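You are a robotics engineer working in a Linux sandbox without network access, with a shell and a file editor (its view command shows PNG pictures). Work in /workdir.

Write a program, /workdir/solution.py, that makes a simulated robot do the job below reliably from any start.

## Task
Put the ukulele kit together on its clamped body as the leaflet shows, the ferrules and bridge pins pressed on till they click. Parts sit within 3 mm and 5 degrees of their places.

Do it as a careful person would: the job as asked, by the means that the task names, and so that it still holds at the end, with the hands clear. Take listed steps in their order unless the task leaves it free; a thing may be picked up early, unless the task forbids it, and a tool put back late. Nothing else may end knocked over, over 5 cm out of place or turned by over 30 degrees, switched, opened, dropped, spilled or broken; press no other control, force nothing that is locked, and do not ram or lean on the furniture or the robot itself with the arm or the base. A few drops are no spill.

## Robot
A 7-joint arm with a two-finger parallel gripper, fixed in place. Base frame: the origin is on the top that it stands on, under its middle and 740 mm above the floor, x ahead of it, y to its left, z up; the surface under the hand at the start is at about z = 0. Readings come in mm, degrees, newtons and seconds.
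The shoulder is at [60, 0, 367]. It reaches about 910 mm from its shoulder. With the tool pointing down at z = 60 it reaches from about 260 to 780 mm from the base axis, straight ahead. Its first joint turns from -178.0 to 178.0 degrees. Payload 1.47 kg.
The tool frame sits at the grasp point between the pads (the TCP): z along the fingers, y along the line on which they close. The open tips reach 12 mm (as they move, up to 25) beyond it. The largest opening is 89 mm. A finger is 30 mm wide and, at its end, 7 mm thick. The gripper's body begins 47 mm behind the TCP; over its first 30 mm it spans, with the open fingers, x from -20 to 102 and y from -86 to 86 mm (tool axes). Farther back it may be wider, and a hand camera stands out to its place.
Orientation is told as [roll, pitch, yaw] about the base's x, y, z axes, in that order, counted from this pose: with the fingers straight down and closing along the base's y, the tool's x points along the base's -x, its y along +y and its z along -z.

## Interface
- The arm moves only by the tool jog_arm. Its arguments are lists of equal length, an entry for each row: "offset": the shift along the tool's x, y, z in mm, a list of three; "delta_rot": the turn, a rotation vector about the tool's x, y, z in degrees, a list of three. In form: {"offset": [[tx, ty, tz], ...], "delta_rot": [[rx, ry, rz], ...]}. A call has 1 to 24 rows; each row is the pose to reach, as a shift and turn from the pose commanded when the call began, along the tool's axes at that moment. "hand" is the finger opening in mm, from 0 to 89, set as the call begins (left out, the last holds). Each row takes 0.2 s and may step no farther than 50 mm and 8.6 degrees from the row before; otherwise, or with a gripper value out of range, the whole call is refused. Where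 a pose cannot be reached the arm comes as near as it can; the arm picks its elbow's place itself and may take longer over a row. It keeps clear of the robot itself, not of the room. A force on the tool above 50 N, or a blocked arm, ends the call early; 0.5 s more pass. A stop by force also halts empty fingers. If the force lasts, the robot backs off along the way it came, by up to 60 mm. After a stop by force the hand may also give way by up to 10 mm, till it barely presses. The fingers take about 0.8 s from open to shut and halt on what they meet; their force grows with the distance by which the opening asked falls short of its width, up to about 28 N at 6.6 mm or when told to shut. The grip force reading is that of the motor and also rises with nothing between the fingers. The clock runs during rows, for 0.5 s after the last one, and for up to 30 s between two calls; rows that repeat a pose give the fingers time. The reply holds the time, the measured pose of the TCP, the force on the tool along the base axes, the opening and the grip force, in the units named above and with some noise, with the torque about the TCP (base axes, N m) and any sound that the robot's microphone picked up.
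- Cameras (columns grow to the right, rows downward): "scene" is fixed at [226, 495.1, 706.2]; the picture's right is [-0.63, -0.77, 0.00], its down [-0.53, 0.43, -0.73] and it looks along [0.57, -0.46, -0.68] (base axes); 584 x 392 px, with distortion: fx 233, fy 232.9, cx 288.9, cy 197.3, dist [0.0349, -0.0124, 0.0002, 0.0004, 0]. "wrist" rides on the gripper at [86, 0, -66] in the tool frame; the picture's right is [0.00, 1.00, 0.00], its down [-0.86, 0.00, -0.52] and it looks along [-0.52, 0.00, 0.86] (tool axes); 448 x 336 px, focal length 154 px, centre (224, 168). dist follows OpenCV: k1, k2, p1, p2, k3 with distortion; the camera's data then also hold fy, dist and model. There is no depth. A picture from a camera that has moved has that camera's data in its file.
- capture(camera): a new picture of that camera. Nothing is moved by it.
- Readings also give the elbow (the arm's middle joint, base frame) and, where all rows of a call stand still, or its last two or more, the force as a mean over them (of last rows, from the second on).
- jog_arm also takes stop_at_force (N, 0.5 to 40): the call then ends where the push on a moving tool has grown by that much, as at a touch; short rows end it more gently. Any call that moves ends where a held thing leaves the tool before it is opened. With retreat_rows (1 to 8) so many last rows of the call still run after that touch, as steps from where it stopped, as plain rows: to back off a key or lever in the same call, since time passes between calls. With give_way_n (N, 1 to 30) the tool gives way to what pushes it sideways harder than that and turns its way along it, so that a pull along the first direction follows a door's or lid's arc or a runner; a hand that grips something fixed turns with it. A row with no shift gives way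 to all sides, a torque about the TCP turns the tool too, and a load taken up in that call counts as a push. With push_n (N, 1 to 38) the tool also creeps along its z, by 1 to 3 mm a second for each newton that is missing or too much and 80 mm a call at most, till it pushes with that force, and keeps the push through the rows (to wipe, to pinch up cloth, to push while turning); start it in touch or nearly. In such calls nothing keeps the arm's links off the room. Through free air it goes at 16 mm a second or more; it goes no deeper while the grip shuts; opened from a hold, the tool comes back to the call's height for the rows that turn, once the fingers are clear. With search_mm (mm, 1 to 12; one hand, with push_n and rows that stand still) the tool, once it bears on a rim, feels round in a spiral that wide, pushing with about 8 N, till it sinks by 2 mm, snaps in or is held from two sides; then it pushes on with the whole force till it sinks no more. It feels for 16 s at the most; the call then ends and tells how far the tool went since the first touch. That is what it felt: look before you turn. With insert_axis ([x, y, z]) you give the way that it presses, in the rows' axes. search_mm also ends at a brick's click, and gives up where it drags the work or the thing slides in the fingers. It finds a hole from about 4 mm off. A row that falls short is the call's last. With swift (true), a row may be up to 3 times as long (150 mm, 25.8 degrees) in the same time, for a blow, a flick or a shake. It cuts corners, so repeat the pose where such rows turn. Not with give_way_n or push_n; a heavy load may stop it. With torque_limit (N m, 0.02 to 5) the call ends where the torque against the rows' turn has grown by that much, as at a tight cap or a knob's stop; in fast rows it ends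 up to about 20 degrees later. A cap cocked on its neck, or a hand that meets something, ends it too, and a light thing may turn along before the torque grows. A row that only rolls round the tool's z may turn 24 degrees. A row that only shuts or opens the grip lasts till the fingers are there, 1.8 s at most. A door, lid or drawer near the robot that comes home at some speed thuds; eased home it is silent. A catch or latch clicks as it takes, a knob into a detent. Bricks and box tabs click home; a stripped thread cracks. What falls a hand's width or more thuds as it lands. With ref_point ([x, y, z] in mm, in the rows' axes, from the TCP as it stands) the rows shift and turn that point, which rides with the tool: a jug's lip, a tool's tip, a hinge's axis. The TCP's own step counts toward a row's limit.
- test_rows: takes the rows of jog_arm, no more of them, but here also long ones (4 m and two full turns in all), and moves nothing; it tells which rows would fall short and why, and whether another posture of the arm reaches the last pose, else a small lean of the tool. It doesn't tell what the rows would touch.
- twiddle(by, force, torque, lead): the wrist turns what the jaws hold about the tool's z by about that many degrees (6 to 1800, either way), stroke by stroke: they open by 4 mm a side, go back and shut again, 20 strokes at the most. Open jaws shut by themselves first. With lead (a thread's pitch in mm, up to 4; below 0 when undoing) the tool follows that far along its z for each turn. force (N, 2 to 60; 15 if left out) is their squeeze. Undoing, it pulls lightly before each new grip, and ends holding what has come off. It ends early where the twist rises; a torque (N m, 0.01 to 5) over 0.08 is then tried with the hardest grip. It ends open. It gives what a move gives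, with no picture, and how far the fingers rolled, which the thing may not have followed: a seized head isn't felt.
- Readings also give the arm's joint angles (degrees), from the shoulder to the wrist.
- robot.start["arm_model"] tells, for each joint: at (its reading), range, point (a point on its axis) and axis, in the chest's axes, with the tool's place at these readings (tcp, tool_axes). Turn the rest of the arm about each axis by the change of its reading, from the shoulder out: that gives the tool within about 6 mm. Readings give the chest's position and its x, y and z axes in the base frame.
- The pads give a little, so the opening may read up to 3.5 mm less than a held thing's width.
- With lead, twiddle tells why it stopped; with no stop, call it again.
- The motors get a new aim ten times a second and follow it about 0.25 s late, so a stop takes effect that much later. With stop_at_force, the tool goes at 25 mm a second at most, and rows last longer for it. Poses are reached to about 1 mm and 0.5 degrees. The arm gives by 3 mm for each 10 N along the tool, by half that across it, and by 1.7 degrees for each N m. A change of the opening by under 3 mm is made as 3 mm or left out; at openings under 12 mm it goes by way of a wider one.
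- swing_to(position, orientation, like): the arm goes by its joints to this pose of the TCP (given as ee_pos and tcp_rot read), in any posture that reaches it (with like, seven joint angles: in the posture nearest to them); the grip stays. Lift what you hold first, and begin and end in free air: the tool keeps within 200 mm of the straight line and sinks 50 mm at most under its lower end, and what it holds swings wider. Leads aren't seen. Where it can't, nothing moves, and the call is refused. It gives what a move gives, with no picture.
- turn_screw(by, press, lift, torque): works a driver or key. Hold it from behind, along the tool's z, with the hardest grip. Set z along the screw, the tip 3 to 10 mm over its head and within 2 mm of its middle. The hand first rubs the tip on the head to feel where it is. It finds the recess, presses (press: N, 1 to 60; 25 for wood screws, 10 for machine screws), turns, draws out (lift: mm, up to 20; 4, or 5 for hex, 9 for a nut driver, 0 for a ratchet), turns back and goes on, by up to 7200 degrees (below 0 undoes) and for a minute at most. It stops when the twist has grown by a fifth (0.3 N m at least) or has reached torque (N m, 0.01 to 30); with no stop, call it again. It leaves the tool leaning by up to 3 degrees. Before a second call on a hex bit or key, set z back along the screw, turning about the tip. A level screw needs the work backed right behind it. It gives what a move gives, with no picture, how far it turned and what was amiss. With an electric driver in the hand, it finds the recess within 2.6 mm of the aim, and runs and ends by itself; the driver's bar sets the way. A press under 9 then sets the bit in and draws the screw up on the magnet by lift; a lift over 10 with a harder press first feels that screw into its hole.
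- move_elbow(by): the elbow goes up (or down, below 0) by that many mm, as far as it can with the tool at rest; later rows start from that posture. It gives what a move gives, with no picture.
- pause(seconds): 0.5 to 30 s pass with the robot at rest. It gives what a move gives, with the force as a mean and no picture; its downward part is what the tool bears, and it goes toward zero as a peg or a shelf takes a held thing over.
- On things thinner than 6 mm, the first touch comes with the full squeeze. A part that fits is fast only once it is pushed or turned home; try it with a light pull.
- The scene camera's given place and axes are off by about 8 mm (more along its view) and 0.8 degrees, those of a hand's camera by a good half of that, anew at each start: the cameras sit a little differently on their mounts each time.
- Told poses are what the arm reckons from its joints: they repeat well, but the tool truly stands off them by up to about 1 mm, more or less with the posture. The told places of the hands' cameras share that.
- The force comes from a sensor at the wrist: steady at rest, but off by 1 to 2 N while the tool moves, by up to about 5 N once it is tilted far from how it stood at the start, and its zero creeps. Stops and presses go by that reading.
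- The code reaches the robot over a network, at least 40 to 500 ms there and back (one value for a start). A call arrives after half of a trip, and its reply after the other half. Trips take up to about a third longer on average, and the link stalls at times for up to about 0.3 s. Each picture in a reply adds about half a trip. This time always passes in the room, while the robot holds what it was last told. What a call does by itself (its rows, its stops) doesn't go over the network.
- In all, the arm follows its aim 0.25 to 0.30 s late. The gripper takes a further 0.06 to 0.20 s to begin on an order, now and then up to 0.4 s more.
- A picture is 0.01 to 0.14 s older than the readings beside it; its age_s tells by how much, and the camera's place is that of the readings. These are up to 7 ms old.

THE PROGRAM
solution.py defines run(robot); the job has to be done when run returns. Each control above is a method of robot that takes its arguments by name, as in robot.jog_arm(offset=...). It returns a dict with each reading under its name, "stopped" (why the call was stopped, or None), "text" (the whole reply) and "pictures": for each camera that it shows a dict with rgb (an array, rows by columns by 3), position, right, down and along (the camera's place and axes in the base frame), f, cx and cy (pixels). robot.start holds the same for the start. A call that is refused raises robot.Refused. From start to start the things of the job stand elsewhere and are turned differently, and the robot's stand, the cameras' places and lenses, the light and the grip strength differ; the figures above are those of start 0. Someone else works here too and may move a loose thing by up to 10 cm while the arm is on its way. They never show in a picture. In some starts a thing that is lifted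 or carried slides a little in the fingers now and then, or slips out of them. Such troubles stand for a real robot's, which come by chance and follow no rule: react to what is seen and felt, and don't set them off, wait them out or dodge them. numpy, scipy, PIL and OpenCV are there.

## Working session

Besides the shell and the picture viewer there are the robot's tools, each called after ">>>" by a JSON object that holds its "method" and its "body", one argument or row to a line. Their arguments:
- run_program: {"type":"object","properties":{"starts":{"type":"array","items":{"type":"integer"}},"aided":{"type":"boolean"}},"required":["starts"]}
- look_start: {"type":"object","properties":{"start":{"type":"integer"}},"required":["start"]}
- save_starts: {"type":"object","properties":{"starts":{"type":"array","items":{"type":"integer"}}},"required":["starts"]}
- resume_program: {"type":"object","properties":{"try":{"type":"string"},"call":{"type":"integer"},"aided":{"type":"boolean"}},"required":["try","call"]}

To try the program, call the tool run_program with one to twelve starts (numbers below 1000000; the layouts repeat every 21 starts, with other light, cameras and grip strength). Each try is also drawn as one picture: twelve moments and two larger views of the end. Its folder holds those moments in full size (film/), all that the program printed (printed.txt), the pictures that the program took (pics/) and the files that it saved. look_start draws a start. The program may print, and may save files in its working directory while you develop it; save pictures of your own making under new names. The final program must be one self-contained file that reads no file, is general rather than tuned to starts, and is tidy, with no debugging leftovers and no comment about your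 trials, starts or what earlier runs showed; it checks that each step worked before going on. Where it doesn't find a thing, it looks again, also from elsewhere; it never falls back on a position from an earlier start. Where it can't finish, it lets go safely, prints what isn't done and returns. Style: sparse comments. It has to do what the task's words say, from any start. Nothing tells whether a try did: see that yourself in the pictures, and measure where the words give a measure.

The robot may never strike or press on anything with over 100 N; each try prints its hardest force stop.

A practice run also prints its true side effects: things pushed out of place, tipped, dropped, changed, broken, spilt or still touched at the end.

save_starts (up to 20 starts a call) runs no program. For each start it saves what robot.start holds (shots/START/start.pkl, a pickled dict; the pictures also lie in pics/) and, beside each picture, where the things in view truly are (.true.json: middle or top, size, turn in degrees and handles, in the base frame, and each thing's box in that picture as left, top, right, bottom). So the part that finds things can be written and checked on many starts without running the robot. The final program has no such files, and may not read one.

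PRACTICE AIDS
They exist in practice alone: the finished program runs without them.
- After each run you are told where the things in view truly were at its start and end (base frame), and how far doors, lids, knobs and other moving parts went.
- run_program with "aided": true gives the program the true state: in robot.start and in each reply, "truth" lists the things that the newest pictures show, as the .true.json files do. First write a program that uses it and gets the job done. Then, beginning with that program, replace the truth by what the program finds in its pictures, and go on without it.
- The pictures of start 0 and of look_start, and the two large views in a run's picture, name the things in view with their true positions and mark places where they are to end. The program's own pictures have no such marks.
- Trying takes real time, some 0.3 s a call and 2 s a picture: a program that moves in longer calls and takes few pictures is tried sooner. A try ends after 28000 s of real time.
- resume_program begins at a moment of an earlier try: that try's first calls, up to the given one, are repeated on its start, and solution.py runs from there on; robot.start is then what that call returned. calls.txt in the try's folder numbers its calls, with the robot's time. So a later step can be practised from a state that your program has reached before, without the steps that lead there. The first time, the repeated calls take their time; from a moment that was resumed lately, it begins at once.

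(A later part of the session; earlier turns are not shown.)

>>> {"method": "run_program", "body": {
  "starts": [124,126,127,128,129,130,131,132,137,139,140,142],
  "aided": false
}}

```text
start 124: the program ran to its end; ended at 1419 s after 853 calls; force stops 0; side effects: none; picture: runs/046_start124/film.png
truly, at the start (base frame, mm): ukulele neck middle [395.0, 390.0, 31.0], turned -93.0 degrees; fretboard middle [174.0, 249.0, 15.0], turned -95.0 degrees; bridge middle [62.0, 357.0, 5.0], turned 29.0 degrees; carved rosette middle [204.0, 477.0, 6.0], turned -110.0 degrees; bone saddle middle [315.0, -289.0, 19.0], turned -23.0 degrees; leaflet middle [602.0, 226.0, 133.0], turned -92.0 degrees; neck rest middle [395.0, 388.0, 14.0], turned -93.0 degrees
truly, at the end (base frame, mm): ukulele neck middle [279.0, 260.0, 51.0], turned -90.0 degrees; fretboard middle [279.0, 188.0, 69.0], turned -90.0 degrees; bridge middle [280.0, -59.0, 71.0], turned -90.0 degrees; carved rosette middle [280.0, 48.0, 65.0], turned 180.0 degrees; bone nut middle [279.0, 296.0, 71.0], turned -90.0 degrees; bone saddle middle [280.0, -52.0, 76.0], turned -90.0 degrees; bridge pin middle [273.0, -66.0, 76.0], turned -60.0 degrees; brass ferrule middle [296.0, 384.0, 64.0], turned 0.0 degrees; bridge pin middle [259.0, -66.0, 75.0], turned 0.0 degrees; brass ferrule middle [262.0, 383.0, 64.0], turned 15.0 degrees; bridge pin middle [301.0, -66.0, 76.0], turned -120.0 degrees; brass ferrule middle [296.0, 342.0, 64.0], turned 18.0 degrees; bridge pin middle [287.0, -66.0, 76.0], turned -60.0 degrees; brass ferrule middle [262.0, 341.0, 64.0], turned -7.0 degrees; neck rest middle [395.0, 388.0, 14.0], turned -93.0 degrees; fretboard rest middle [174.0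, 250.0, 6.0], turned -95.0 degrees
The ukulele is put together.

start 126: the program ran to its end; ended at 1351 s after 923 calls; force stops 0; side effects: none; picture: runs/046_start126/film.png
truly, at the start (base frame, mm): ukulele neck middle [593.0, 31.0, 31.0], turned -135.0 degrees; fretboard middle [272.0, 150.0, 15.0], turned -111.0 degrees; bridge middle [432.0, 358.0, 5.0], turned -69.0 degrees; carved rosette middle [611.0, 213.0, 6.0], turned -114.0 degrees; bone nut middle [224.0, -408.0, 18.0], turned -59.0 degrees; bone saddle middle [244.0, -441.0, 19.0], turned -59.0 degrees; bridge pin middle [162.0, -268.0, 14.0], turned -149.0 degrees; brass ferrule middle [202.0, -333.0, 18.0], turned -149.0 degrees; bridge pin middle [128.0, -289.0, 14.0], turned -149.0 degrees; brass ferrule middle [168.0, -354.0, 18.0], turned -149.0 degrees; bridge pin middle [181.0, -299.0, 14.0], turned -149.0 degrees; brass ferrule middle [220.0, -364.0, 18.0], turned -149.0 degrees; bridge pin middle [147.0, -320.0, 14.0], turned -149.0 degrees; brass ferrule middle [186.0, -385.0, 18.0], turned -149.0 degrees; leaflet middle [582.0, -235.0, 133.0], turned -130.0 degrees; parts holder middle [194.0, -359.0, 8.0], turned -149.0 degrees
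truly, at the end (base frame, mm): ukulele neck middle [452.0, 57.0, 51.0], turned -135.0 degrees; fretboard middle [401.0, 6.0, 69.0], turned -135.0 degrees; bridge middle [227.0, -169.0, 71.0], turned -135.0 degrees; carved rosette middle [303.0, -93.0, 65.0], turned -135.0 degrees; bone nut middle [477.0, 82.0, 71.0], turned -135.0 degrees; bone saddle middle [232.0, -163.0, 76.0], turned -135.0 degrees; bridge pin middle [217.0, -169.0, 75.0], turned -135.0 degrees; brass ferrule middle [551.0, 133.0, 64.0], turned -66.0 degrees; bridge pin middle [207.0, -159.0, 75.0], turned -120.0 degrees; brass ferrule middle [527.0, 157.0, 64.0], turned -60.0 degrees; bridge pin middle [237.0, -188.0, 76.0], turned -120.0 degrees; brass ferrule middle [522.0, 103.0, 64.0], turned -83.0 degrees; bridge pin middle [227.0, -179.0, 75.0], turned -122.0 degrees; brass ferrule middle [497.0, 127.0, 64.0], turned -60.0 degrees; neck rest middle [591.0, 30.0, 14.0], turned -135.0 degrees; fretboard rest middle [273.0, 151.0, 6.0], turned -111.0 degrees
The ukulele is put together.

start 127: the program ran to its end; ended at 1269 s after 813 calls; force stops 0; side effects: none; picture: runs/046_start127/film.png
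truly, at the start (base frame, mm): ukulele neck middle [661.0, 104.0, 31.0], turned -141.0 degrees; fretboard middle [244.0, 131.0, 15.0], turned -124.0 degrees; bridge middle [429.0, 299.0, 5.0], turned -47.0 degrees; carved rosette middle [578.0, 287.0, 6.0], turned -171.0 degrees; bone nut middle [171.0, -396.0, 18.0], turned -58.0 degrees; bone saddle middle [191.0, -428.0, 19.0], turned -58.0 degrees; brass ferrule middle [147.0, -321.0, 18.0], turned -148.0 degrees; bridge pin middle [73.0, -278.0, 14.0], turned -148.0 degrees; brass ferrule middle [113.0, -342.0, 18.0], turned -148.0 degrees; brass ferrule middle [166.0, -351.0, 18.0], turned -148.0 degrees; brass ferrule middle [132.0, -373.0, 18.0], turned -148.0 degrees; neck rest middle [658.0, 102.0, 14.0], turned -141.0 degrees; fretboard rest middle [245.0, 133.0, 6.0], turned -124.0 degrees
truly, at the end (base frame, mm): ukulele neck middle [452.0, 57.0, 51.0], turned -135.0 degrees; fretboard middle [401.0, 6.0, 69.0], turned -135.0 degrees; bridge middle [227.0, -169.0, 71.0], turned -135.0 degrees; carved rosette middle [303.0, -94.0, 65.0], turned 135.0 degrees; bone nut middle [476.0, 83.0, 71.0], turned -134.0 degrees; bone saddle middle [233.0, -164.0, 76.0], turned -135.0 degrees; brass ferrule middle [551.0, 133.0, 64.0], turned -67.0 degrees; brass ferrule middle [527.0, 157.0, 64.0], turned -52.0 degrees; brass ferrule middle [521.0, 104.0, 64.0], turned -60.0 degrees; brass ferrule middle [497.0, 127.0, 64.0], turned -67.0 degrees; neck rest middle [658.0, 103.0, 14.0], turned -141.0 degrees; fretboard rest middle [245.0, 133.0, 6.0], turned -124.0 degrees; leaflet middle [681.0, -168.0, 133.0], turned -133.0 degrees
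The ukulele is put together.

start 128: the program ran to its end; ended at 1169 s after 841 calls; force stops 0; side effects: none; picture: runs/046_start128/film.png
truly, at the start (base frame, mm): ukulele neck middle [398.0, 499.0, 31.0], turned -89.0 degrees; fretboard middle [105.0, 344.0, 15.0], turned -72.0 degrees; bridge middle [112.0, 544.0, 5.0], turned 1.0 degrees; carved rosette middle [184.0, 528.0, 6.0], turned -69.0 degrees; bone nut middle [421.0, -79.0, 18.0], turned 14.0 degrees; bone saddle middle [458.0, -70.0, 19.0], turned 14.0 degrees; brass ferrule middle [342.0, -78.0, 18.0], turned -76.0 degrees; brass ferrule middle [352.0, -116.0, 18.0], turned -76.0 degrees; brass ferrule middle [377.0, -69.0, 18.0], turned -76.0 degrees; brass ferrule middle [387.0, -108.0, 18.0], turned -76.0 degrees; leaflet middle [585.0, 309.0, 133.0], turned -94.0 degrees; parts holder middle [364.0, -93.0, 8.0], turned -76.0 degrees
truly, at the end (base frame, mm): ukulele neck middle [280.0, 361.0, 51.0], turned -90.0 degrees; fretboard middle [280.0, 289.0, 69.0], turned -90.0 degrees; bridge middle [280.0, 41.0, 71.0], turned -90.0 degrees; carved rosette middle [280.0, 148.0, 65.0], turned -120.0 degrees; bone nut middle [279.0, 396.0, 71.0], turned -90.0 degrees; bone saddle middle [281.0, 49.0, 76.0], turned -90.0 degrees; brass ferrule middle [297.0, 485.0, 64.0], turned -4.0 degrees; brass ferrule middle [263.0, 485.0, 64.0], turned 8.0 degrees; brass ferrule middle [297.0, 443.0, 64.0], turned 7.0 degrees; brass ferrule middle [263.0, 443.0, 64.0], turned 5.0 degrees; neck rest middle [398.0, 496.0, 14.0], turned -90.0 degrees; fretboard rest middle [104.0, 346.0, 6.0], turned -72.0 degrees; leaflet middle [585.0, 309.0, 133.0], turned -94.0 degrees
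The ukulele is put together.

start 129: the program ran to its end; ended at 1220 s after 843 calls; force stops 1, the hardest at 50 N; side effects: none; picture: runs/046_start129/film.png
truly, at the start (base frame, mm): ukulele neck middle [365.0, 373.0, 31.0], turned -89.0 degrees; fretboard middle [189.0, 250.0, 15.0], turned -94.0 degrees; bridge middle [51.0, 444.0, 5.0], turned -18.0 degrees; carved rosette middle [143.0, 438.0, 6.0], turned -57.0 degrees; bone nut middle [425.0, -268.0, 18.0], turned -25.0 degrees; bone saddle middle [459.0, -284.0, 19.0], turned -25.0 degrees; brass ferrule middle [364.0, -218.0, 18.0], turned -115.0 degrees; brass ferrule middle [347.0, -254.0, 18.0], turned -115.0 degrees; brass ferrule middle [397.0, -233.0, 18.0], turned -115.0 degrees; brass ferrule middle [380.0, -269.0, 18.0], turned -115.0 degrees; leaflet middle [585.0, 216.0, 133.0], turned -85.0 degrees; neck rest middle [365.0, 370.0, 14.0], turned -89.0 degrees
truly, at the end (base frame, mm): ukulele neck middle [280.0, 262.0, 51.0], turned -90.0 degrees; fretboard middle [280.0, 190.0, 69.0], turned -90.0 degrees; bone nut middle [280.0, 297.0, 71.0], turned -91.0 degrees; brass ferrule middle [297.0, 385.0, 64.0], turned -8.0 degrees; brass ferrule middle [263.0, 385.0, 64.0], turned -15.0 degrees; brass ferrule middle [297.0, 343.0, 64.0], turned -32.0 degrees; brass ferrule middle [263.0, 343.0, 64.0], turned 8.0 degrees; neck rest middle [365.0, 370.0, 14.0], turned -89.0 degrees; fretboard rest middle [189.0, 252.0, 6.0], turned -94.0 degrees; leaflet middle [585.0, 216.0, 133.0], turned -85.0 degrees
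The ukulele is put together.

start 130: the program ran to its end; ended at 1267 s after 859 calls; force stops 0; side effects: none; picture: runs/046_start130/film.png
truly, at the start (base frame, mm): ukulele neck middle [383.0, 503.0, 31.0], turned -84.0 degrees; fretboard middle [143.0, 348.0, 15.0], turned -82.0 degrees; bridge middle [97.0, 521.0, 5.0], turned 7.0 degrees; carved rosette middle [247.0, 640.0, 6.0], turned -76.0 degrees; bone nut middle [382.0, -131.0, 18.0], turned 18.0 degrees; bone saddle middle [419.0, -119.0, 19.0], turned 18.0 degrees; bridge pin middle [232.0, -158.0, 14.0], turned -72.0 degrees; brass ferrule middle [304.0, -135.0, 18.0], turned -72.0 degrees; bridge pin middle [244.0, -196.0, 14.0], turned -72.0 degrees; brass ferrule middle [316.0, -173.0, 18.0], turned -72.0 degrees; bridge pin middle [266.0, -147.0, 14.0], turned -72.0 degrees; brass ferrule middle [338.0, -124.0, 18.0], turned -72.0 degrees; bridge pin middle [278.0, -185.0, 14.0], turned -72.0 degrees; brass ferrule middle [350.0, -162.0, 18.0], turned -72.0 degrees; leaflet middle [587.0, 186.0, 133.0], turned -98.0 degrees; neck rest middle [383.0, 501.0, 14.0], turned -84.0 degrees
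truly, at the end (base frame, mm): ukulele neck middle [279.0, 361.0, 51.0], turned -90.0 degrees; fretboard middle [280.0, 289.0, 69.0], turned -89.0 degrees; bridge middle [280.0, 41.0, 71.0], turned -90.0 degrees; carved rosette middle [280.0, 149.0, 65.0], turned -120.0 degrees; bone nut middle [279.0, 397.0, 71.0], turned -90.0 degrees; bone saddle middle [280.0, 48.0, 76.0], turned -90.0 degrees; brass ferrule middle [296.0, 484.0, 64.0], turned 23.0 degrees; bridge pin middle [259.0, 34.0, 75.0], turned -15.0 degrees; brass ferrule middle [262.0, 484.0, 64.0], turned 36.0 degrees; brass ferrule middle [296.0, 442.0, 64.0], turned 18.0 degrees; brass ferrule middle [262.0, 442.0, 64.0], turned 19.0 degrees; neck rest middle [383.0, 501.0, 14.0], turned -84.0 degrees; fretboard rest middle [143.0, 349.0, 6.0], turned -82.0 degrees
The ukulele is put together.

start 131: the program ran to its end; ended at 1325 s after 857 calls; force stops 0; side effects: none; picture: runs/046_start131/film.png
truly, at the start (base frame, mm): ukulele neck middle [646.0, -381.0, 31.0], turned 178.0 degrees; fretboard middle [472.0, -101.0, 15.0], turned 172.0 degrees; bridge middle [718.0, -85.0, 5.0], turned -53.0 degrees; carved rosette middle [670.0, -182.0, 6.0], turned -151.0 degrees; bone nut middle [69.0, -389.0, 18.0], turned -89.0 degrees; bone saddle middle [70.0, -427.0, 19.0], turned -89.0 degrees; brass ferrule middle [89.0, -313.0, 18.0], turned -179.0 degrees; brass ferrule middle [49.0, -313.0, 18.0], turned -179.0 degrees; brass ferrule middle [89.0, -349.0, 18.0], turned -179.0 degrees; brass ferrule middle [49.0, -349.0, 18.0], turned -179.0 degrees; fretboard rest middle [473.0, -101.0, 6.0], turned 172.0 degrees; leaflet middle [490.0, -561.0, 133.0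], turned 178.0 degrees; neck rest middle [644.0, -381.0, 14.0], turned 178.0 degrees
truly, at the end (base frame, mm): ukulele neck middle [560.0, -280.0, 51.0], turned -180.0 degrees; fretboard middle [488.0, -280.0, 69.0], turned 180.0 degrees; bridge middle [240.0, -280.0, 71.0], turned 180.0 degrees; carved rosette middle [348.0, -280.0, 65.0], turned 150.0 degrees; bone nut middle [596.0, -280.0, 71.0], turned 180.0 degrees; bone saddle middle [248.0, -280.0, 76.0], turned -180.0 degrees; brass ferrule middle [683.0, -297.0, 64.0], turned -111.0 degrees; brass ferrule middle [683.0, -263.0, 64.0], turned -98.0 degrees; brass ferrule middle [641.0, -297.0, 64.0], turned -104.0 degrees; brass ferrule middle [641.0, -263.0, 64.0], turned -112.0 degrees; neck rest middle [644.0, -381.0, 14.0], turned 178.0 degrees; fretboard rest middle [473.0, -101.0, 6.0], turned 172.0 degrees; leaflet middle [490.0, -561.0, 133.0], turned 178.0 degrees
The ukulele is put together.

start 132: the program ran to its end; ended at 1315 s after 871 calls; force stops 0; side effects: none; picture: runs/046_start132/film.png
truly, at the start (base frame, mm): ukulele neck middle [371.0, 512.0, 31.0], turned -88.0 degrees; fretboard middle [183.0, 358.0, 15.0], turned -86.0 degrees; bridge middle [96.0, 535.0, 5.0], turned 16.0 degrees; carved rosette middle [196.0, 582.0, 6.0], turned -104.0 degrees; bone nut middle [450.0, -109.0, 18.0], turned 3.0 degrees; bone saddle middle [488.0, -108.0, 19.0], turned 3.0 degrees; brass ferrule middle [373.0, -93.0, 18.0], turned -87.0 degrees; brass ferrule middle [375.0, -133.0, 18.0], turned -87.0 degrees; brass ferrule middle [409.0, -91.0, 18.0], turned -87.0 degrees; brass ferrule middle [411.0, -131.0, 18.0], turned -87.0 degrees; neck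 rest middle [371.0, 510.0, 14.0], turned -88.0 degrees; leaflet middle [571.0, 322.0, 133.0], turned -92.0 degrees
truly, at the end (base frame, mm): ukulele neck middle [279.0, 360.0, 51.0], turned -90.0 degrees; fretboard middle [280.0, 288.0, 69.0], turned -90.0 degrees; bridge middle [280.0, 40.0, 71.0], turned -90.0 degrees; carved rosette middle [280.0, 147.0, 65.0], turned -150.0 degrees; bone nut middle [279.0, 395.0, 71.0], turned -90.0 degrees; bone saddle middle [280.0, 48.0, 76.0], turned -90.0 degrees; brass ferrule middle [296.0, 484.0, 64.0], turned 9.0 degrees; brass ferrule middle [262.0, 483.0, 64.0], turned 8.0 degrees; brass ferrule middle [296.0, 442.0, 64.0], turned -22.0 degrees; brass ferrule middle [262.0, 441.0, 64.0], turned 0.0 degrees; neck rest middle [371.0, 510.0, 14.0], turned -88.0 degrees; fretboard rest middle [183.0, 359.0, 6.0], turned -86.0 degrees; leaflet middle [571.0, 322.0, 133.0], turned -92.0 degrees
The ukulele is put together.

start 137: the program ran to its end; ended at 2545 s after 1608 calls; force stops 0; side effects: none; picture: runs/046_start137/film.png
truly, at the start (base frame, mm): ukulele neck middle [465.0, -474.0, 31.0], turned 133.0 degrees; fretboard middle [531.0, -153.0, 15.0], turned 128.0 degrees; bridge middle [688.0, -286.0, 5.0], turned -99.0 degrees; carved rosette middle [727.0, -451.0, 6.0], turned 117.0 degrees; bone nut middle [180.0, 68.0, 18.0], turned -137.0 degrees; bone saddle middle [152.0, 42.0, 19.0], turned -137.0 degrees; brass ferrule middle [249.0, 105.0, 18.0], turned 133.0 degrees; brass ferrule middle [222.0, 134.0, 18.0], turned 133.0 degrees; brass ferrule middle [223.0, 80.0, 18.0], turned 133.0 degrees; brass ferrule middle [195.0, 109.0, 18.0], turned 133.0 degrees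; leaflet middle [200.0, -485.0, 133.0], turned 138.0 degrees; neck rest middle [463.0, -472.0, 14.0], turned 133.0 degrees
truly, at the end (base frame, mm): ukulele neck middle [481.0, -311.0, 51.0], turned 135.0 degrees; fretboard middle [430.0, -260.0, 69.0], turned 135.0 degrees; bridge middle [249.0, -80.0, 71.0], turned 150.0 degrees; carved rosette middle [331.0, -161.0, 65.0], turned -44.0 degrees; bone nut middle [506.0, -336.0, 71.0], turned 135.0 degrees; bone saddle middle [152.0, 42.0, 19.0], turned -137.0 degrees; bridge pin middle [262.0, -72.0, 79.0], turned 75.0 degrees; brass ferrule middle [556.0, -411.0, 64.0], turned 35.0 degrees; brass ferrule middle [580.0, -387.0, 64.0], turned 67.0 degrees; bridge pin middle [232.0, -95.0, 76.0], turned 64.0 degrees; brass ferrule middle [526.0, -381.0, 64.0], turned 66.0 degrees; bridge pin middle [239.0, -83.0, 76.0], turned -105.0 degrees; brass ferrule middle [550.0, -357.0, 64.0], turned 67.0 degrees; parts holder middle [223.0, 107.0, 8.0], turned 133.0 degrees; fretboard rest middle [532.0, -154.0, 6.0], turned 128.0 degrees
Stopped: the bridge pin 3 did not click.
Not done: bridge pin 3, bridge pin 4, saddle.

start 139: the program ran to its end; ended at 1581 s after 987 calls; force stops 0; side effects: none; picture: runs/046_start139/film.png
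truly, at the start (base frame, mm): ukulele neck middle [383.0, -38.0, 31.0], turned -94.0 degrees; fretboard middle [97.0, -241.0, 15.0], turned -88.0 degrees; bridge middle [172.0, -10.0, 5.0], turned -21.0 degrees; carved rosette middle [248.0, 72.0, 6.0], turned -95.0 degrees; bone nut middle [294.0, -665.0, 18.0], turned 9.0 degrees; bone saddle middle [332.0, -659.0, 19.0], turned 9.0 degrees; brass ferrule middle [216.0, -658.0, 18.0], turned -81.0 degrees; bridge pin middle [147.0, -709.0, 14.0], turned -81.0 degrees; brass ferrule middle [222.0, -697.0, 18.0], turned -81.0 degrees; bridge pin middle [176.0, -664.0, 14.0], turned -81.0 degrees; brass ferrule middle [251.0, -652.0, 18.0], turned -81.0 degrees; brass ferrule middle [258.0, -691.0, 18.0], turned -81.0 degrees; leaflet middle [572.0, -270.0, 133.0], turned -94.0 degrees; neck rest middle [383.0, -40.0, 14.0], turned -94.0 degrees
truly, at the end (base frame, mm): ukulele neck middle [279.0, -190.0, 51.0], turned -90.0 degrees; fretboard middle [279.0, -262.0, 69.0], turned -90.0 degrees; bridge middle [280.0, -509.0, 71.0], turned -90.0 degrees; carved rosette middle [280.0, -401.0, 65.0], turned 150.0 degrees; bone nut middle [279.0, -154.0, 71.0], turned 90.0 degrees; bone saddle middle [280.0, -502.0, 76.0], turned -90.0 degrees; brass ferrule middle [296.0, -66.0, 64.0], turned -10.0 degrees; brass ferrule middle [262.0, -66.0, 64.0], turned -120.0 degrees; brass ferrule middle [296.0, -108.0, 64.0], turned -38.0 degrees; brass ferrule middle [262.0, -108.0, 64.0], turned -68.0 degrees; neck rest middle [383.0, -40.0, 14.0], turned -94.0 degrees; fretboard rest middle [97.0, -240.0, 6.0], turned -88.0 degrees; leaflet middle [572.0, -270.0, 133.0], turned -94.0 degrees
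The ukulele is put together.

start 140: the program ran to its end; ended at 1503 s after 975 calls; force stops 0; side effects: none; picture: runs/046_start140/film.png
truly, at the start (base frame, mm): ukulele neck middle [376.0, 31.0, 31.0], turned -91.0 degrees; fretboard middle [140.0, -222.0, 15.0], turned -92.0 degrees; bridge middle [201.0, 14.0, 5.0], turned 1.0 degrees; carved rosette middle [217.0, 125.0, 6.0], turned -117.0 degrees; bone nut middle [282.0, -621.0, 18.0], turned 38.0 degrees; bone saddle middle [312.0, -598.0, 19.0], turned 38.0 degrees; parts holder middle [236.0, -656.0, 8.0], turned -52.0 degrees
truly, at the end (base frame, mm): ukulele neck middle [281.0, -140.0, 51.0], turned -90.0 degrees; fretboard middle [280.0, -212.0, 69.0], turned -90.0 degrees; bridge middle [280.0, -459.0, 71.0], turned -90.0 degrees; carved rosette middle [279.0, -352.0, 65.0], turned 119.0 degrees; bone nut middle [280.0, -105.0, 71.0], turned 89.0 degrees; bone saddle middle [279.0, -451.0, 76.0], turned -90.0 degrees; brass ferrule middle [298.0, -17.0, 64.0], turned 19.0 degrees; brass ferrule middle [264.0, -16.0, 64.0], turned -58.0 degrees; brass ferrule middle [298.0, -59.0, 64.0], turned 14.0 degrees; brass ferrule middle [264.0, -58.0, 64.0], turned -57.0 degrees; neck rest middle [376.0, 29.0, 14.0], turned -91.0 degrees; fretboard rest middle [140.0, -220.0, 6.0], turned -92.0 degrees; leaflet middle [580.0, -194.0, 133.0], turned -95.0 degrees
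The ukulele is put together.

start 142: the program ran to its end; ended at 1596 s after 952 calls; force stops 0; side effects: none; picture: runs/046_start142/film.png
truly, at the start (base frame, mm): ukulele neck middle [647.0, -385.0, 31.0], turned -176.0 degrees; fretboard middle [495.0, -94.0, 15.0], turned -177.0 degrees; bridge middle [733.0, -53.0, 5.0], turned -57.0 degrees; carved rosette middle [682.0, -167.0, 6.0], turned 174.0 degrees; bone nut middle [91.0, -433.0, 18.0], turned -66.0 degrees; bone saddle middle [106.0, -468.0, 19.0], turned -66.0 degrees; brass ferrule middle [78.0, -356.0, 18.0], turned -156.0 degrees; brass ferrule middle [42.0, -372.0, 18.0], turned -156.0 degrees; brass ferrule middle [93.0, -389.0, 18.0], turned -156.0 degrees; brass ferrule middle [56.0, -405.0, 18.0], turned -156.0 degrees; parts holder middle [67.0, -380.0, 8.0], turned -156.0 degrees
truly, at the end (base frame, mm): ukulele neck middle [560.0, -280.0, 51.0], turned -180.0 degrees; fretboard middle [488.0, -280.0, 69.0], turned -180.0 degrees; bridge middle [240.0, -280.0, 71.0], turned -180.0 degrees; carved rosette middle [348.0, -281.0, 65.0], turned 150.0 degrees; bone nut middle [596.0, -280.0, 71.0], turned 180.0 degrees; brass ferrule middle [684.0, -296.0, 64.0], turned -81.0 degrees; brass ferrule middle [683.0, -262.0, 64.0], turned -83.0 degrees; brass ferrule middle [642.0, -296.0, 64.0], turned -98.0 degrees; brass ferrule middle [641.0, -262.0, 64.0], turned -95.0 degrees; neck rest middle [644.0, -385.0, 14.0], turned -176.0 degrees; fretboard rest middle [497.0, -94.0, 6.0], turned -177.0 degrees; leaflet middle [515.0, -576.0, 133.0], turned -179.0 degrees
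The ukulele is put together.
```

```bash
cd /workdir && ls runs/046_start137 runs/046_start137/film && cat runs/046_start137/printed.txt && ls runs/046_start137/pics | wc -l && head -5 runs/046_start137/calls.txt && grep -n -i "click\|thud\|slid\|left the\|stop" runs/046_start137/calls.txt | cut -c1-200 | head -80
```

```text
runs/046_start137:
calls.txt
film
film.png
pics
printed.txt
solution.py

runs/046_start137/film:
00_0s.png
01_80s.png
02_133s.png
03_241s.png
04_383s.png
05_594s.png
06_857s.png
07_1054s.png
08_1298s.png
09_1704s.png
10_2098s.png
11_2545s.png
Stopped: the bridge pin 3 did not click.
Not done: bridge pin 3, bridge pin 4, saddle.
426
1 1.0 s jog_arm
2 2.0 s test_rows
3 6.2 s jog_arm
4 6.2 s capture
5 6.4 s test_rows
```

View /workdir/runs/046_start137/film.png

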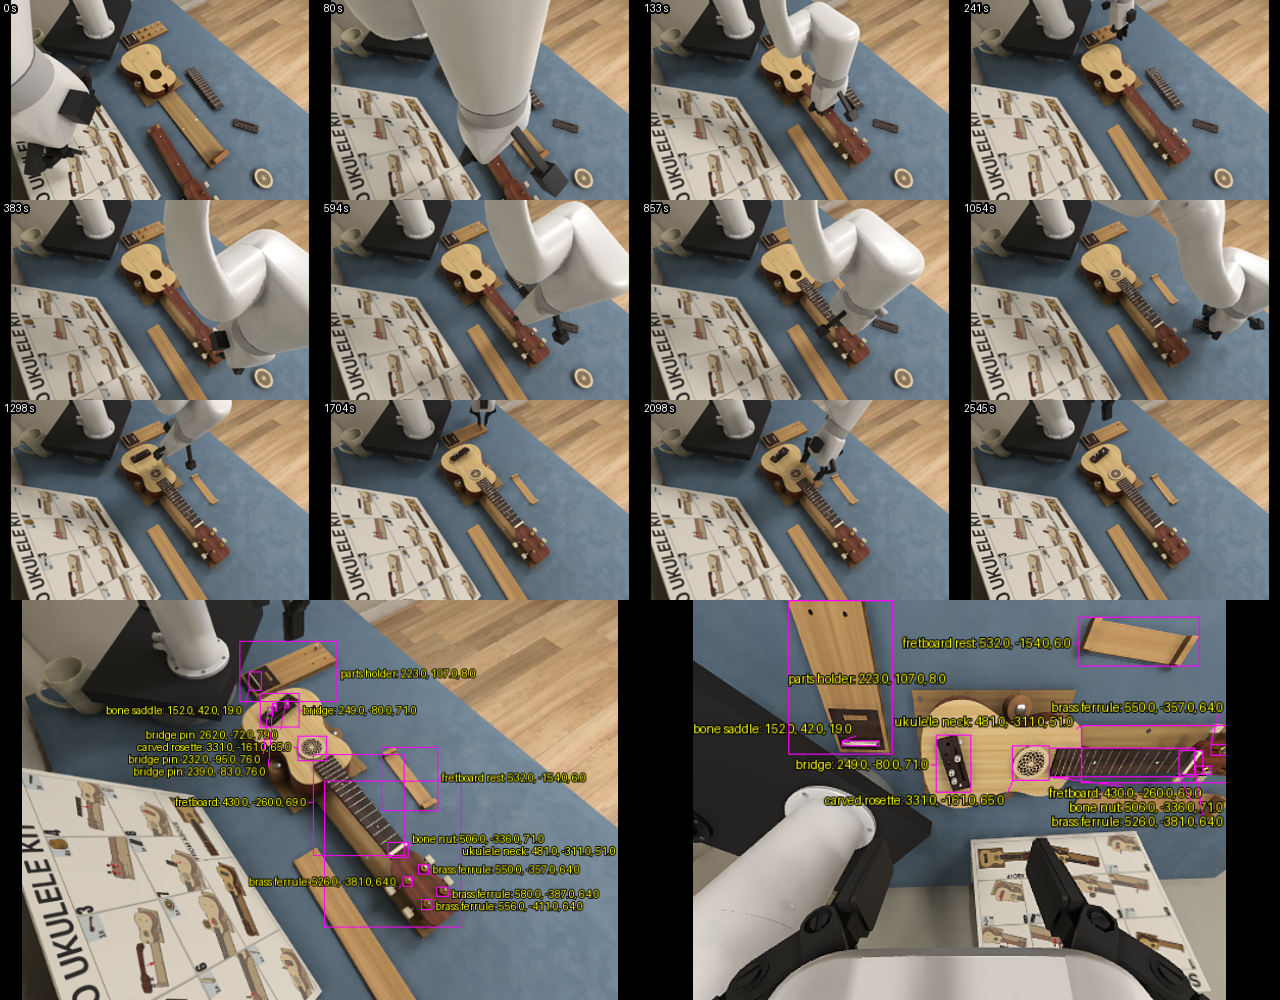

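```bash
cd /workdir && wc -l src/*.py && cat src/p2b_steps.py && cat src/p6_job.py | head -420
```

```text
   176 src/p1_base.py
   356 src/p2_kit.py
    29 src/p2b_steps.py
   291 src/p3_vision.py
   381 src/p4_arm.py
   385 src/p5_job.py
   717 src/p6_job.py
  2335 total
# ---------------------------------------------------------------- the leaflet's steps

# The seat is told in the frame of the base, where the socket's edges show it. The part meets the base
# at entry above the seat, and is in once it is below loose. peek is the tool's shift that bares the
# socket, and rim the one that puts the part beside it. With presses the fingertips push it home.
Step = namedtuple("Step", "name part base seat socket entry loose peek rim presses clicks", defaults=(False,))
NECK_SEAT = at(-72.6)


def leaflet():
    steps = [Step("neck", NECK, "body", NECK_SEAT, BODY.edges, 40, 6, (40, 55), None, both_ways(-4, 0, 0, 0, 0))]
    for k, (x, y) in enumerate(POSTS):
        steps.append(Step(f"ferrule {k + 1}", FERRULE, "neck", at(x, y, HEAD_TOP + 9), HEAD, POST_TOP - HEAD_TOP, 7,
                          (-60, 0), (0, 5), [Grip(0, 0, 0, yaw, 9) for yaw in ALL_ROUND], True))
    steps += [
        Step("fretboard", FRETBOARD, "neck", at(-67.7, 0, 4.5), NECK.edges, 4, 2.2, (0, 50), None,
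             both_ways(-8.6, 0, -0.6, 0, 0)),
        Step("nut", NUT, "fretboard", at(-107.7, 0, 5.7), FRETBOARD.edges, 4.5, 2.8, (-60, 0), (0, 5),
             both_ways(0, 0, 0, 90, 0)),
        Step("rosette", ROSETTE, "body", at(0, 0, 5), BODY.edges, 6.6, 3.2, (-70, 0), (0, 5), both_ways(0, 0, 0, 0, 0)),
        Step("bridge", BRIDGE, "body", at(107.1, 0, 9), join(BODY.edges, BODY_DOWELS), 8, 3, (0, 40), None,
             both_ways(0, 0, 0, 90, 0))]
    for k, (x, y) in enumerate(PIN_HOLES):
        steps.append(Step(f"bridge pin {k + 1}", PIN, "bridge", at(x, y, 9.5), BRIDGE.edges, 9, 7.3, (-60, 0), (0, 5),
                          [grip._replace(depth=0, width=0) for grip in PIN.grips], True))
    steps.append(Step("saddle", SADDLE, "bridge", at(-7.47, 0, 6.5), BRIDGE.edges, 5.5, 3.7, (-60, 0), (6, 0),
                      both_ways(-2, 0, 0, 90, 0)))
    return steps



# ---------------------------------------------------------------- the job

LEANS, LOW_LEANS = range(-44, 53, 4), range(-44, 65, 4)
TRIAL_SHIFTS = [(0, 0), (-1.1, 0), (1.1, 0), (0, 1.1), (0, -1.1), (0, 0), (-2.2, 0), (2.2, 0), (-1.3, 1.5), (1.3, -1.5)]
NECK_SHIFTS = [(-0.5, 0), (-1, 0.6), (-1, -0.6), (-1.8, 0)]
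TABLE_SPOTS = [(x, y, -60) for x in range(-480, 401, 30) for y in range(-180, 151, 30)]
ATTEMPTS, LIFT = 8, 20
Choice = namedtuple("Choice", "cost grip tool spin way")


def sideways(tool, x, y, z=0.0):
    """The tool pose shifted level along its own x and y, and up."""
    along_y = unit(tool[:3, 1] * (1, 1, 0))
    return at(*(x * np.cross(Z, along_y) + y * along_y + z * Z)) @ tool


def opening_for(grip):
    return min(89.0, max(grip.width + 10, 14))


def tools_for(grips, leans=LEANS):
    """(cost, grip, tool pose in the part's frame) for each way to apply the grips. A shallow bite slips off."""
    options = []
    for grip in grips:
        for lean in grip.leans[:1] if grip.leans else leans:
            tool, overhang = tool_for(grip, lean)
            if overhang <= (0.6 * grip.depth if grip.depth > 0 else 2.5):
                shallow = np.clip(overhang + 3.8 - grip.depth, 0, overhang) * (grip.depth > 0)
                options.append((grip.cost + abs(lean) / 6 + 2 * shallow, grip, tool))
    return options


class Job(Bench):
    def __init__(self, robot):
        super().__init__(robot)
        self.done = set()
        self.held = self.pinch = None
        self.missed, self.barred = [], []

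    def seat(self, step):
        return self.pose_of(step.base) @ step.seat

    # ------------------------------------------------------------ taking a part

    def choose(self, name, grips, seat=None, planned=()):
        """The way to take the part that best suits where it lies and, if given, its seat."""
        (part, pose), options = self.thing(name), []
        for cost, grip, tool in tools_for(grips, LOW_LEANS if seat is None else LEANS):
            placing = 0 if seat is None else strain(seat @ tool)
            for spin in range(0, 360, part.symmetry):
                pick = pose @ at(yaw=spin) @ tool
                total = cost + placing + strain(pick) + 0.5 * (spin == part.symmetry == 180)
                if total < np.inf and all(gap(pick, other)[0] > 12 or gap(pick, other)[1] > 6 for other in self.barred):
                    roll = abs(polar(pick)[3] - (180 if seat is None else polar(seat @ tool)[3]))
                    again = sum(gap(pick, other)[0] < 15 and abs(pick[:3, 1] @ other[:3, 1]) > 0.8
                                for other in self.missed)
                    total += min(strain(sideways(pick, -60, 0, 30)), 2) / 4 + roll / 400 + 2 * again
                    options.append((total, grip, tool, spin))
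        boxes, best = self.obstacles(name) + list(planned), Choice(np.inf, None, None, 0, Z)
        for total, grip, tool, spin in sorted(options, key=lambda option: option[0]):
            if total >= best.cost:
                break
            hand, pick = hand_cloud(opening_for(grip)), pose @ at(yaw=spin) @ tool
            slanted = name not in self.stock and pick[2, 2] > -0.87
            for way in [Z] + [pick[:3, 2] / pick[2, 2]] * int(slanted):
                ends = [at(*3 * way) @ pick, at(*LIFT * way) @ pick] + ([] if seat is None else [at(z=3) @ seat @ tool])
                if all(clearance(boxes, hand, end) > 1.2 for end in ends):
                    room = min(clearance(boxes, hand[hand[:, 2] < -25], end) for end in ends)
                    cost = total + 12 * ramp(room, 12, 3)
                    if room > 3 and cost < best.cost and self.arm.can_reach([pick, ends[1]], opening_for(grip)):
                        best = Choice(cost, grip, tool, spin, way)
        if best.grip: note("choose", round(best[0], 2), tuple(best.grip), best.spin, polar(pose @ at(yaw=best.spin) @ best.tool).round(), seat is None or polar(seat @ best.tool).round(), "" if best.way is Z else "slant")  #DEV
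        return best

    def peek(self, hover, x, y):
        """A picture from beside the hover pose."""
        shifts = itertools.product((1, 0.6, 0.3), (8, 40, 80), (1, -1) if y else (1,))
        poses = [sideways(hover, x * share, y * side, rise) for share, rise, side in shifts]
        options = [(k / 2 + max(215 - polar(pose)[1], 0) / 8, pose) for k, pose in enumerate(poses)]
        return [self.arm.look()] if self.visit(options, 6) else []

    def sight(self, name, grip, tool, way):
        """Hovers over the part and measures it from close by."""
        anchor, views = HOLDER.name if name in self.stock else name, []
        for _ in range(3):
            part, pose = self.thing(name)
            hover, pinch = at(*(grip.depth + 14) * way) @ pose @ tool, apply(pose, (grip.x, grip.y, 0))
            if not views:
                eye = apply(hover, self.arm.mount[:3, 3]) - pinch
                views = self.peek(hover, -np.hypot(*eye[:2]) * (0.4 if length_of(part) > 150 else 0.9), 0)
            try:
                self.travel(hover)
            except Unreachable:
                self.barred.append(pose @ tool)
                raise
            views.append(self.arm.look())
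            model, before = self.where[anchor]
            fit = measure(model, self.screened(views, anchor), before, (4,) + FINE, apply(inv(before), pinch))
            note("source", fit.share, views[-1].contrast(model.edges, fit.pose, model.tone), fit.count, delta(before, fit.pose), fit.pose[:3, 3]); keep(name + "_src", views, source=fit.pose, item=pose)  #DEV
            faint = model.name in FALLEN or model is NECK_DOWN
            if (fit.share < 0.4 or views[-1].contrast(model.edges, fit.pose, model.tone) < 0.1 if faint else
                    fit.share < 0.6 or support(model.edges, views[-1:], fit.pose) < 0.5):
                self.blanks.append(pinch)
                raise Moved(f"the {anchor} is not where it was")
            spin = wrap(yaw_of(before) - yaw_of(fit.pose)) if model.symmetry < 30 else 0
            if model is ROSETTE:
                spin = carving_angle(views[0], fit.pose)
            self.where[anchor] = model, fit.pose @ at(yaw=spin)
            if gap(self.pose_of(name), pose)[0] < 4:
                break
        pose = self.pose_of(name)
        if name in self.stock:
            spread = (0.5, 0.5, 0.1, 0.1, 0.1, 0.01 if part.symmetry < 180 else 0.5)
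            fit = refine(part.edges, self.screened(views, name), pose, spread)
            note("item", fit.share, fit.count, support(part.edges, views[-1:], fit.pose), delta(pose, fit.pose))  #DEV
            if fit.share < 0.5 or support(part.edges, views[-1:], fit.pose) < 0.4:
                self.forget(name, pose[:3, 3])
                raise Trouble(f"the {name} is not in the holder")
            pose = levelled(fit.pose)
        return pose

    def pick(self, name, choice):
        """Takes the part and lifts it."""
        arm, (_, grip, tool, spin, way) = self.arm, choice
        if grip is None:
            raise Unreachable(f"the {name} cannot be reached")
        known = self.stock if name in self.stock else self.where
        part, place = known[name]
        known[name] = part, place @ at(yaw=spin)
        arm.fingers(opening_for(grip))
        pose = self.sight(name, grip, tool, way)
        arm.settle(at(*(grip.depth + 5) * way) @ pose @ tool, within=0.5, hop=6)
        arm.nudge(pose @ tool, 2, stop_at_force=7)
        if arm.pose[2, 3] > (pose @ tool)[2, 3] + 0.35 and not arm.reading["stopped"]:
            arm.nudge(pose @ tool, 0.5, stop_at_force=5)
        note("at", delta(pose @ tool, arm.pose), arm.force)  #DEV
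        if gap(arm.pose, pose @ tool)[0] > 2.2:
            (self.missed if arm.reading["stopped"] else self.barred).append(pose @ tool)
            raise Moved(f"the fingers could not get down to the {name}")
        if part is FALLEN.get(part.name) and depth_of(part) - grip.depth < 1 and arm.touch(4, 2):
            note("floor", self.tip_level() + depth_of(part) - pose[2, 3], arm.force)  #DEV
            pose = at(*pose[:2, 3], self.tip_level() + depth_of(part), yaw_of(pose))
        arm.fingers(0)
        note("closed", arm.width, arm.reading["gripper_force"], arm.force)  #DEV
        if abs(arm.width - grip.width) > 2.5:
            self.missed.append(pose @ tool)
            self.blanks.append(apply(pose, (grip.x, grip.y, 0)))
            raise Moved(f"the fingers did not get hold of the {name}")
        held = inv(arm.pose) @ pose
        held[1, 3] -= apply(held, (grip.x, grip.y, 0))[1]
        self.forget(name, pose[:3, 3])
        self.lifted.add(name)
        self.pinch = apply(held, (grip.x, grip.y, -grip.depth / 2))
        self.hold(part, held)
        arm.grasp = arm.width
        arm.shift(LIFT * way, 3)

    def hold(self, part, held):
        self.held, self.load = held, moved(held, part.boxes)

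    def release(self):
        self.arm.grasp, self.held, self.load = None, None, []
        self.arm.fingers(min(89, max(self.arm.width + 8, 14)))
        self.arm.shift((0, 0, 18), 5)

    def put_down(self, name, part, lean=None):
        """Sets the held part on a free piece of the table. With a lean it is let go tilted, and tips over."""
        arm, boxes, points, options = self.arm, self.obstacles(), self.points(), []
        spots = apply(self.body, TABLE_SPOTS)
        dx, dy, _ = (spots - SHOULDER).T
        costs = (120 / np.clip(box_distance(boxes, spots), 1, 120) + np.abs(np.hypot(dx, dy) - 480) / 120
                 + 2 * ramp(np.abs(np.degrees(np.arctan2(dy, dx))), 50, 80)
                 + np.linalg.norm(spots - arm.pose[:3, 3], axis=1) / 600
                 + sum(np.linalg.norm(spots - before, axis=1) < 70 for before in self.trail[name]) / 2)
        attitude = inv(self.held) if lean is None else turn(Y * lean) @ DOWN @ at(*-self.pinch)
        regrips = [self.held @ tool_for(grip, *(grip.leans or [0])[:1])[0] for grip in part.grips[:2] if lean is None]
        for k, yaw in itertools.product(np.argsort(costs)[:30], ALL_ROUND):
            tool = at(*spots[k], yaw) @ attitude
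            tool[2, 3] += 14 - apply(tool, points)[:, 2].min()
            if box_distance(boxes, apply(tool, [-170 * Z, -247 * Z])).min() > 90:
                options.append((costs[k] + sum(min(strain(tool @ regrip), 3) for regrip in regrips), tool))
        if not self.visit(options, 10):
            raise Trouble(f"there is no room to set the {name} down")
        arm.shift((0, 0, -6), 3, stop_at_force=4)
        arm.touch(18)
        arm.shift((0, 0, 0.5))
        pose = arm.pose @ self.held
        note("put down", polar(arm.pose).round(), pose[:3, 3])  #DEV
        self.trail[name].append(apply(pose, middle_of(part)))
        self.release()

    def laying_path(self, height):
        """The tool's poses that lower the upended neck along x, from that height, while it pivots in the pads."""
        grasp = at(*-apply(inv(self.held), self.pinch)) @ inv(self.held)
        angles = np.radians(np.linspace(10, 90, 21))
        xs, zs = 335 * (np.sin(angles) - np.sin(angles[0])), 22 + (height - 22) * np.cos(angles) / np.cos(angles[0])
        swings = np.linspace(105, 25 + tilt_of(self.held @ DOWN), len(angles))
        return np.array([at(x, 0, z) @ turn(Y * swing) @ grasp for x, z, swing in zip(xs, zs, swings)])

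    def lay_over(self, name):
        """Stands the face-down neck on its heel, on a free strip of the table, and lays it down on its back."""
        arm, boxes, hand, options = self.arm, self.obstacles(), hand_cloud(70), []
        lying, path = levelled(arm.aim @ self.held), self.laying_path(318)[::5]
        spots = np.r_[apply(self.body, TABLE_SPOTS), apply(lying, np.outer(range(-350, 71, 30), X))][:, :2]
        for spot, yaw in itertools.product(spots, yaw_of(lying) + np.arange(0, 360, 10)):
            frame = at(*spot, 0, yaw)
            strip, poses = apply(frame, [(x, 0, 15) for x in range(-50, 281, 30)]), frame @ path
            cost = strain(poses[0]) + strain(poses[-1]) + min(strain(frame @ at(100, 0, 30, 180) @ DOWN), 3)
            on_table = all(end[0] > 80 and np.hypot(*(spots - end[:2]).T).min() < 30 for end in strip[[0, -1]])
            if cost < np.inf and on_table:
                room, wrists = box_distance(boxes, strip).min(), poses[:, :3, 3] - 230 * poses[:, :3, 2]
                if room > 20 and box_distance(boxes, wrists).min() > 80 and clearance(boxes, hand, poses[-1]) > 3:
                    options.append((cost + max(map(strain, poses)) + 6 * ramp(room, 70, 12), poses[0]))
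        note("strips", len(options), np.sort([c for c, _ in options])[:4])  #DEV
        if not self.visit(options, 6):
            raise Trouble(f"there is no room to turn the {name} over")
        frame = arm.aim @ inv(path[0])
        arm.touch(20)
        note("stands", polar(arm.pose).round(), apply(arm.pose, self.pinch), arm.force)  #DEV
        arm.jog([frame @ pose for pose in self.laying_path(apply(arm.aim, self.pinch)[2])], stop_at_force=20)
        note("lowered", apply(arm.pose, self.pinch), arm.force)  #DEV
        arm.touch(25)
        self.trail[name].append(apply(frame, 130 * X))
        self.release()

    def ways_out(self, name):
        """Level shifts that bring the part clear of what stands round it or props it up, the best first."""
        (part, pose), boxes, ways = self.thing(name), self.obstacles(name), []
        shape = apply(pose, sorted(cloud(part.boxes, 10), key=lambda point: point[0]))
        floor = shape[:, 2].min()
        if floor < 25 and box_distance(boxes, shape * (1, 1, 0) + 3 * Z).max() > 0:
            floor = 0
        around = [b for b in boxes if top_of(b) > floor + 2]
        walls = [Box(b.pose, b.half + 999 * Z * (b.pose[2, 2] > 0.99)) for b in around]
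        low = np.array([2 * b.pose[2, 3] - top_of(b) < shape[:, 2].max() + 2 for b in around])
        distances = np.arange(0, max(101, 1.2 * length_of(part)), 10)
        for heading in np.r_[yaw_of(self.body) + np.arange(0, 360, 15), yaw_of(pose) + np.arange(0, 360, 90)]:
            shifts = np.outer(distances, at(yaw=heading)[:3, 0])
            ends = self.centre_of(name) * (1, 1, 0) + shifts
            gaps = np.array([[box_distance([b], shape + shift) for b in walls] for shift in shifts])
            rubs = (low * (np.minimum(gaps[0].min(1), 1) - gaps.min(2))).max(1).clip(0) / (4.5 + length_of(part) / 30)
            blocked = rubs > 1
            if floor > 25:
                blocked[1:] |= box_distance(boxes, ends[1:] + (floor - 5) * Z) > -2
            # Of a long part, it is enough that one stretch comes free.
            room = np.max([stretch.min((1, 2)) for stretch in np.array_split(gaps, 1 + length_of(part) // 100, 2)], 0)
            awkward = np.abs(np.hypot(*(ends - SHOULDER)[:, :2].T) - 450) / 15
            costs = 10 * distances / distances[-1] + 15 * np.maximum.accumulate(rubs) - np.minimum(room, 25) + awkward
            costs[np.maximum.accumulate(blocked)] = np.inf
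            if costs[2] < np.inf:
                ways.append((costs[2:].min(), shifts[2 + costs[2:].argmin()]))
        return [shift for _, shift in sorted(ways, key=lambda way: way[0])]

    def drag(self, name):
        """Draws a part that cannot be gripped into the open, with the fingertips on its top."""
        arm, (part, pose) = self.arm, self.thing(name)
        self.blanks.append(self.centre_of(name))
        self.missed = []
        arm.fingers(0)
        boxes, hand, middle = self.obstacles(name), hand_cloud(0), middle_of(part)
        spots = apply(pose, [middle, *(middle + 0.6 * (np.r_[corner, 0] - middle) for corner in part.outline[:4])])
        taps = [(min(k, 1) + abs(lean) / 20, at(*spot) @ tool_for(Grip(0, 0, 0, yaw, 0, 14 * np.sign(lean)), lean)[0])
                for k, spot in enumerate(spots) for yaw in range(0, 360, 20) for lean in (0, 10, -10, 25, -25, 45, 60)]
        taps = [(cost + strain(tool), tool) for cost, tool in taps
                if strain(tool) < np.inf and clearance(boxes, hand, at(z=0.5) @ tool) > 0.8]
        for shift in self.ways_out(name)[:8]:
            way = np.linspace(shift, 0, int(np.linalg.norm(shift) / 20) + 1, endpoint=False)
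            options = [(cost, at(z=14) @ tool) for cost, tool in taps if strain(at(*shift) @ tool) < np.inf
                       and all(clearance(boxes, hand, at(*part_way + 0.5 * Z) @ tool) > 0.8 for part_way in way)]
            if self.visit(options, 0.5):
                break
        else:
            raise Unreachable(f"the {name} cannot be reached")
        note("drag", shift, polar(arm.aim).round(), pose[:3, 3])  #DEV
        arm.settle(at(z=-6) @ arm.aim, (0, 0, 25), 0.6, 6)
        arm.wait()
        free = arm.force
        expected = arm.pose[2, 3] - 8
        touched, start = arm.touch(13, 2), arm.pose
        if touched and abs(start[2, 3] - expected) < 2.5:
            self.blanks.pop()
        note("touched", touched, arm.pose[2, 3] - expected)  #DEV
        if touched and self.tip_level() > 1.2:
            arm.slide(shift, free, min(10, 0.7 * self.tip_level()))
        self.forget(name, self.centre_of(name) + (arm.pose - start)[:3, 3] * (1, 1, 0))
        self.lifted.add(name)
        arm.shift((0, 0, 25), 5)

    def stand_on_rim(self, name, part):
        """Stands the held part at the soundboard's edge, where the leaning fingers have room below it."""
        arm = self.arm
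        self.hold(part, self.held @ side_lie(part))
        below = depth_of(part) + apply(inv(self.held), (-15, 0, tip_depth(arm.width)))[2]
        inset = below / np.tan(np.radians(tilt_of(self.held @ DOWN))) - np.max(part.outline, 0)[0] - 1.5
        places = self.body @ np.array(body_rims()) @ at(-inset, 0, depth_of(part))
        hovers = [self.above(place, 22) for place in places]
        others, points = self.obstacles("body"), self.points()
        if not self.visit([(strain(at(z=-22) @ hover), hover) for hover in hovers
                           if clearance(others, points, at(z=-22) @ hover) > 5], 3):
            raise Trouble(f"there is no room to stand the {name} up")
        arm.settle(at(z=-18) @ arm.aim, self.held[:3, 3], 0.4)
        keep("fold1" + part.name, [arm.look()], held=self.held)  #DEV
        arm.touch(9, 2)
        pose = levelled(arm.pose @ self.held)
        note("stand", inset, polar(arm.pose).round(), pose[2, 3] - places[0][2, 3], arm.force)  #DEV
        self.release()
        self.where[name] = part, at(*pose[:2, 3], places[0][2, 3], yaw_of(pose))

    def swing_path(self, lean):
        """The tool's poses, in the frame of the soundboard's edge, that turn the held pin upright."""
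        stages = [(angle, lean) for angle in np.arange(lean, 90.1, 7.5)]
        stages += [(90, less) for less in np.arange(lean - 7.5, -0.1, -7.5)]
        grasp = inv(self.held @ at(*PIN_PIVOT))
        path = [at(yaw=180) @ at(*-apply(turn(Y * angle), PIN_CONTACT) - 6 * Z) @ turn(Y * lean) @ grasp
                for angle, lean in stages]
        return path + [at(-1) @ path[-1]]

    def swing_upright(self):
        """Bears the held pin against the side of the clamped body, so that it turns between the pads."""
        arm, pivot = self.arm, self.held @ at(*PIN_PIVOT)
        others, points = self.obstacles("body"), self.points()
        for lean in (45, 37.5, 30):
            path = self.swing_path(lean)
            hover = at(2.5, 0, 14) @ path[0]
            rims = [(max(strain(rim @ pose) for pose in path[::3]), rim) for rim in self.body @ np.array(body_rims())]
            if self.visit([(cost, rim @ hover) for cost, rim in rims if cost < np.inf
                           and all(clearance(others, points, rim @ pose) > 5 for pose in path[::3])], 3):
                break
        else:
            raise Trouble("there is no room to turn the pin upright")
        rim = arm.aim @ inv(hover)
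        arm.settle(rim @ hover, hop=5)
        arm.nudge(rim @ at(2.5) @ path[0], 2)
        note("fold", lean, polar(arm.pose).round(), arm.reading["joint angles"], arm.force, rim[:3, 0])  #DEV
        arm.force_along([rim @ pose for pose in path])
        self.hold(PIN, pivot @ turn(Y * 90) @ at(*-PIN_PIVOT) @ side_lie(PIN))
        self.pinch = pivot[:3, 3]
        arm.line(rim @ at(5) @ path[-1], 2)
        arm.shift((0, 0, 22), 4)
        arm.shift(-9 * rim[:3, 0])

    def stands_in_hand(self, step):
        """Whether the swung pin has come upright. If so, reckons its yaw so that the hand has room at its seat."""
        before = self.held
        if self.in_hand(step.part, self.arm.look(), np.arange(-90, 26, 5)) < 0.55 or gap(before, self.held)[1] > 28:
            return False
        boxes, hand, options = self.obstacles(), hand_cloud(self.arm.width + 8), []
        for yaw in range(0, 360, 15):
            tool = at(z=3) @ self.seat(step) @ inv(self.held @ at(yaw=yaw))
            options.append((strain(tool) + 3 * ramp(clearance(boxes, hand, tool), 2.5, 0), yaw))
        self.hold(step.part, self.held @ at(yaw=min(options)[1]))
        return True

    def find(self, step):
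        self.arm.fingers(89)
        if step.name in self.lifted and LEAFLET.name not in self.where:
            self.find_leaflet()
        if step.name in self.stock:
            self.find_large(HOLDER)
        elif step.part.name in FALLEN or step.name in self.lifted:
            self.find_stray(step.name, step.part)
        else:
            self.find_large(step.part)

    def fetch(self, step, search):
        """Gets the part into the hand, held as its seat needs it."""
        name, part = step.name, step.part
        search = search or name not in self.stock or HOLDER.name not in self.where
        for count in range(9):
            if search:
                self.find(step)
            lie, search, aside = self.thing(name)[0], True, False
            choice = self.choose(name, lie.grips, self.seat(step) if lie is part else None)
            if choice.cost > (1e3 if count else 8):
                spare = self.choose(name, any_grips(lie))
                if spare.cost + 4 < choice.cost:
                    choice, aside = spare, True
            if name in self.where and (choice.grip is None or len(self.missed) > 1):
                self.drag(name)
                continue
            self.pick(name, choice)
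            if aside:
                self.put_down(name, lie)
            elif lie is part:
                return
            elif part is NUT or part is SADDLE:
                self.stand_on_rim(name, part)
                search = False
            elif lie is NECK_DOWN:
                self.lay_over(name)
            elif choice.grip.leans:
                self.put_down(name, lie, choice.grip.leans[1])
            else:
                self.swing_upright()
                if self.stands_in_hand(step):
                    return
                self.put_down(name, part)
        raise Trouble(f"the {name} could not be taken the right way up")

    # ------------------------------------------------------------ putting it in

    def sight_frame(self):
        """A frame at the pinch, with z along the camera's line of sight and y along the pads' travel."""
        sight = self.pinch - self.arm.mount[:3, 3]
        return at(*self.pinch) @ turn(Y * np.degrees(np.arctan2(sight[0], sight[2])))

    def in_hand(self, part, view, swings=()):
        """Measures how the part has slid along the pads. A small one shows that only across the line of sight."""
        frame, length, swung = self.sight_frame(), length_of(part), len(swings) > 0
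        shaded = part.edges[~part.edges["rim"]] if part is NUT or part is SADDLE else part.edges
        group, start, view.blockers = placed(inv(frame) @ self.held, shaded), view.tool @ frame, view.hand
        spread = ((0.8, 0.3, 0.02, 0.3, 4 if swung else 0.7, 0.3) if length < 60 else
                  (0.5, 0.5, 0.5, 0.6, 0.7, 0.6) if length < 150 else (0.6, 0.5, 0.6, 0.7, 1.5, 0.7))
        fit = refine(group, [view], start, spread)
        if fit.share < 0.8 or swung:
            if not swung:
                swings = np.arange(-10, 10.1, 2 if length > 150 else 5) if length > 60 else (0,)
            slides = itertools.product(np.arange(-5, 5.1, 1 if length < 150 else 1.25),
```

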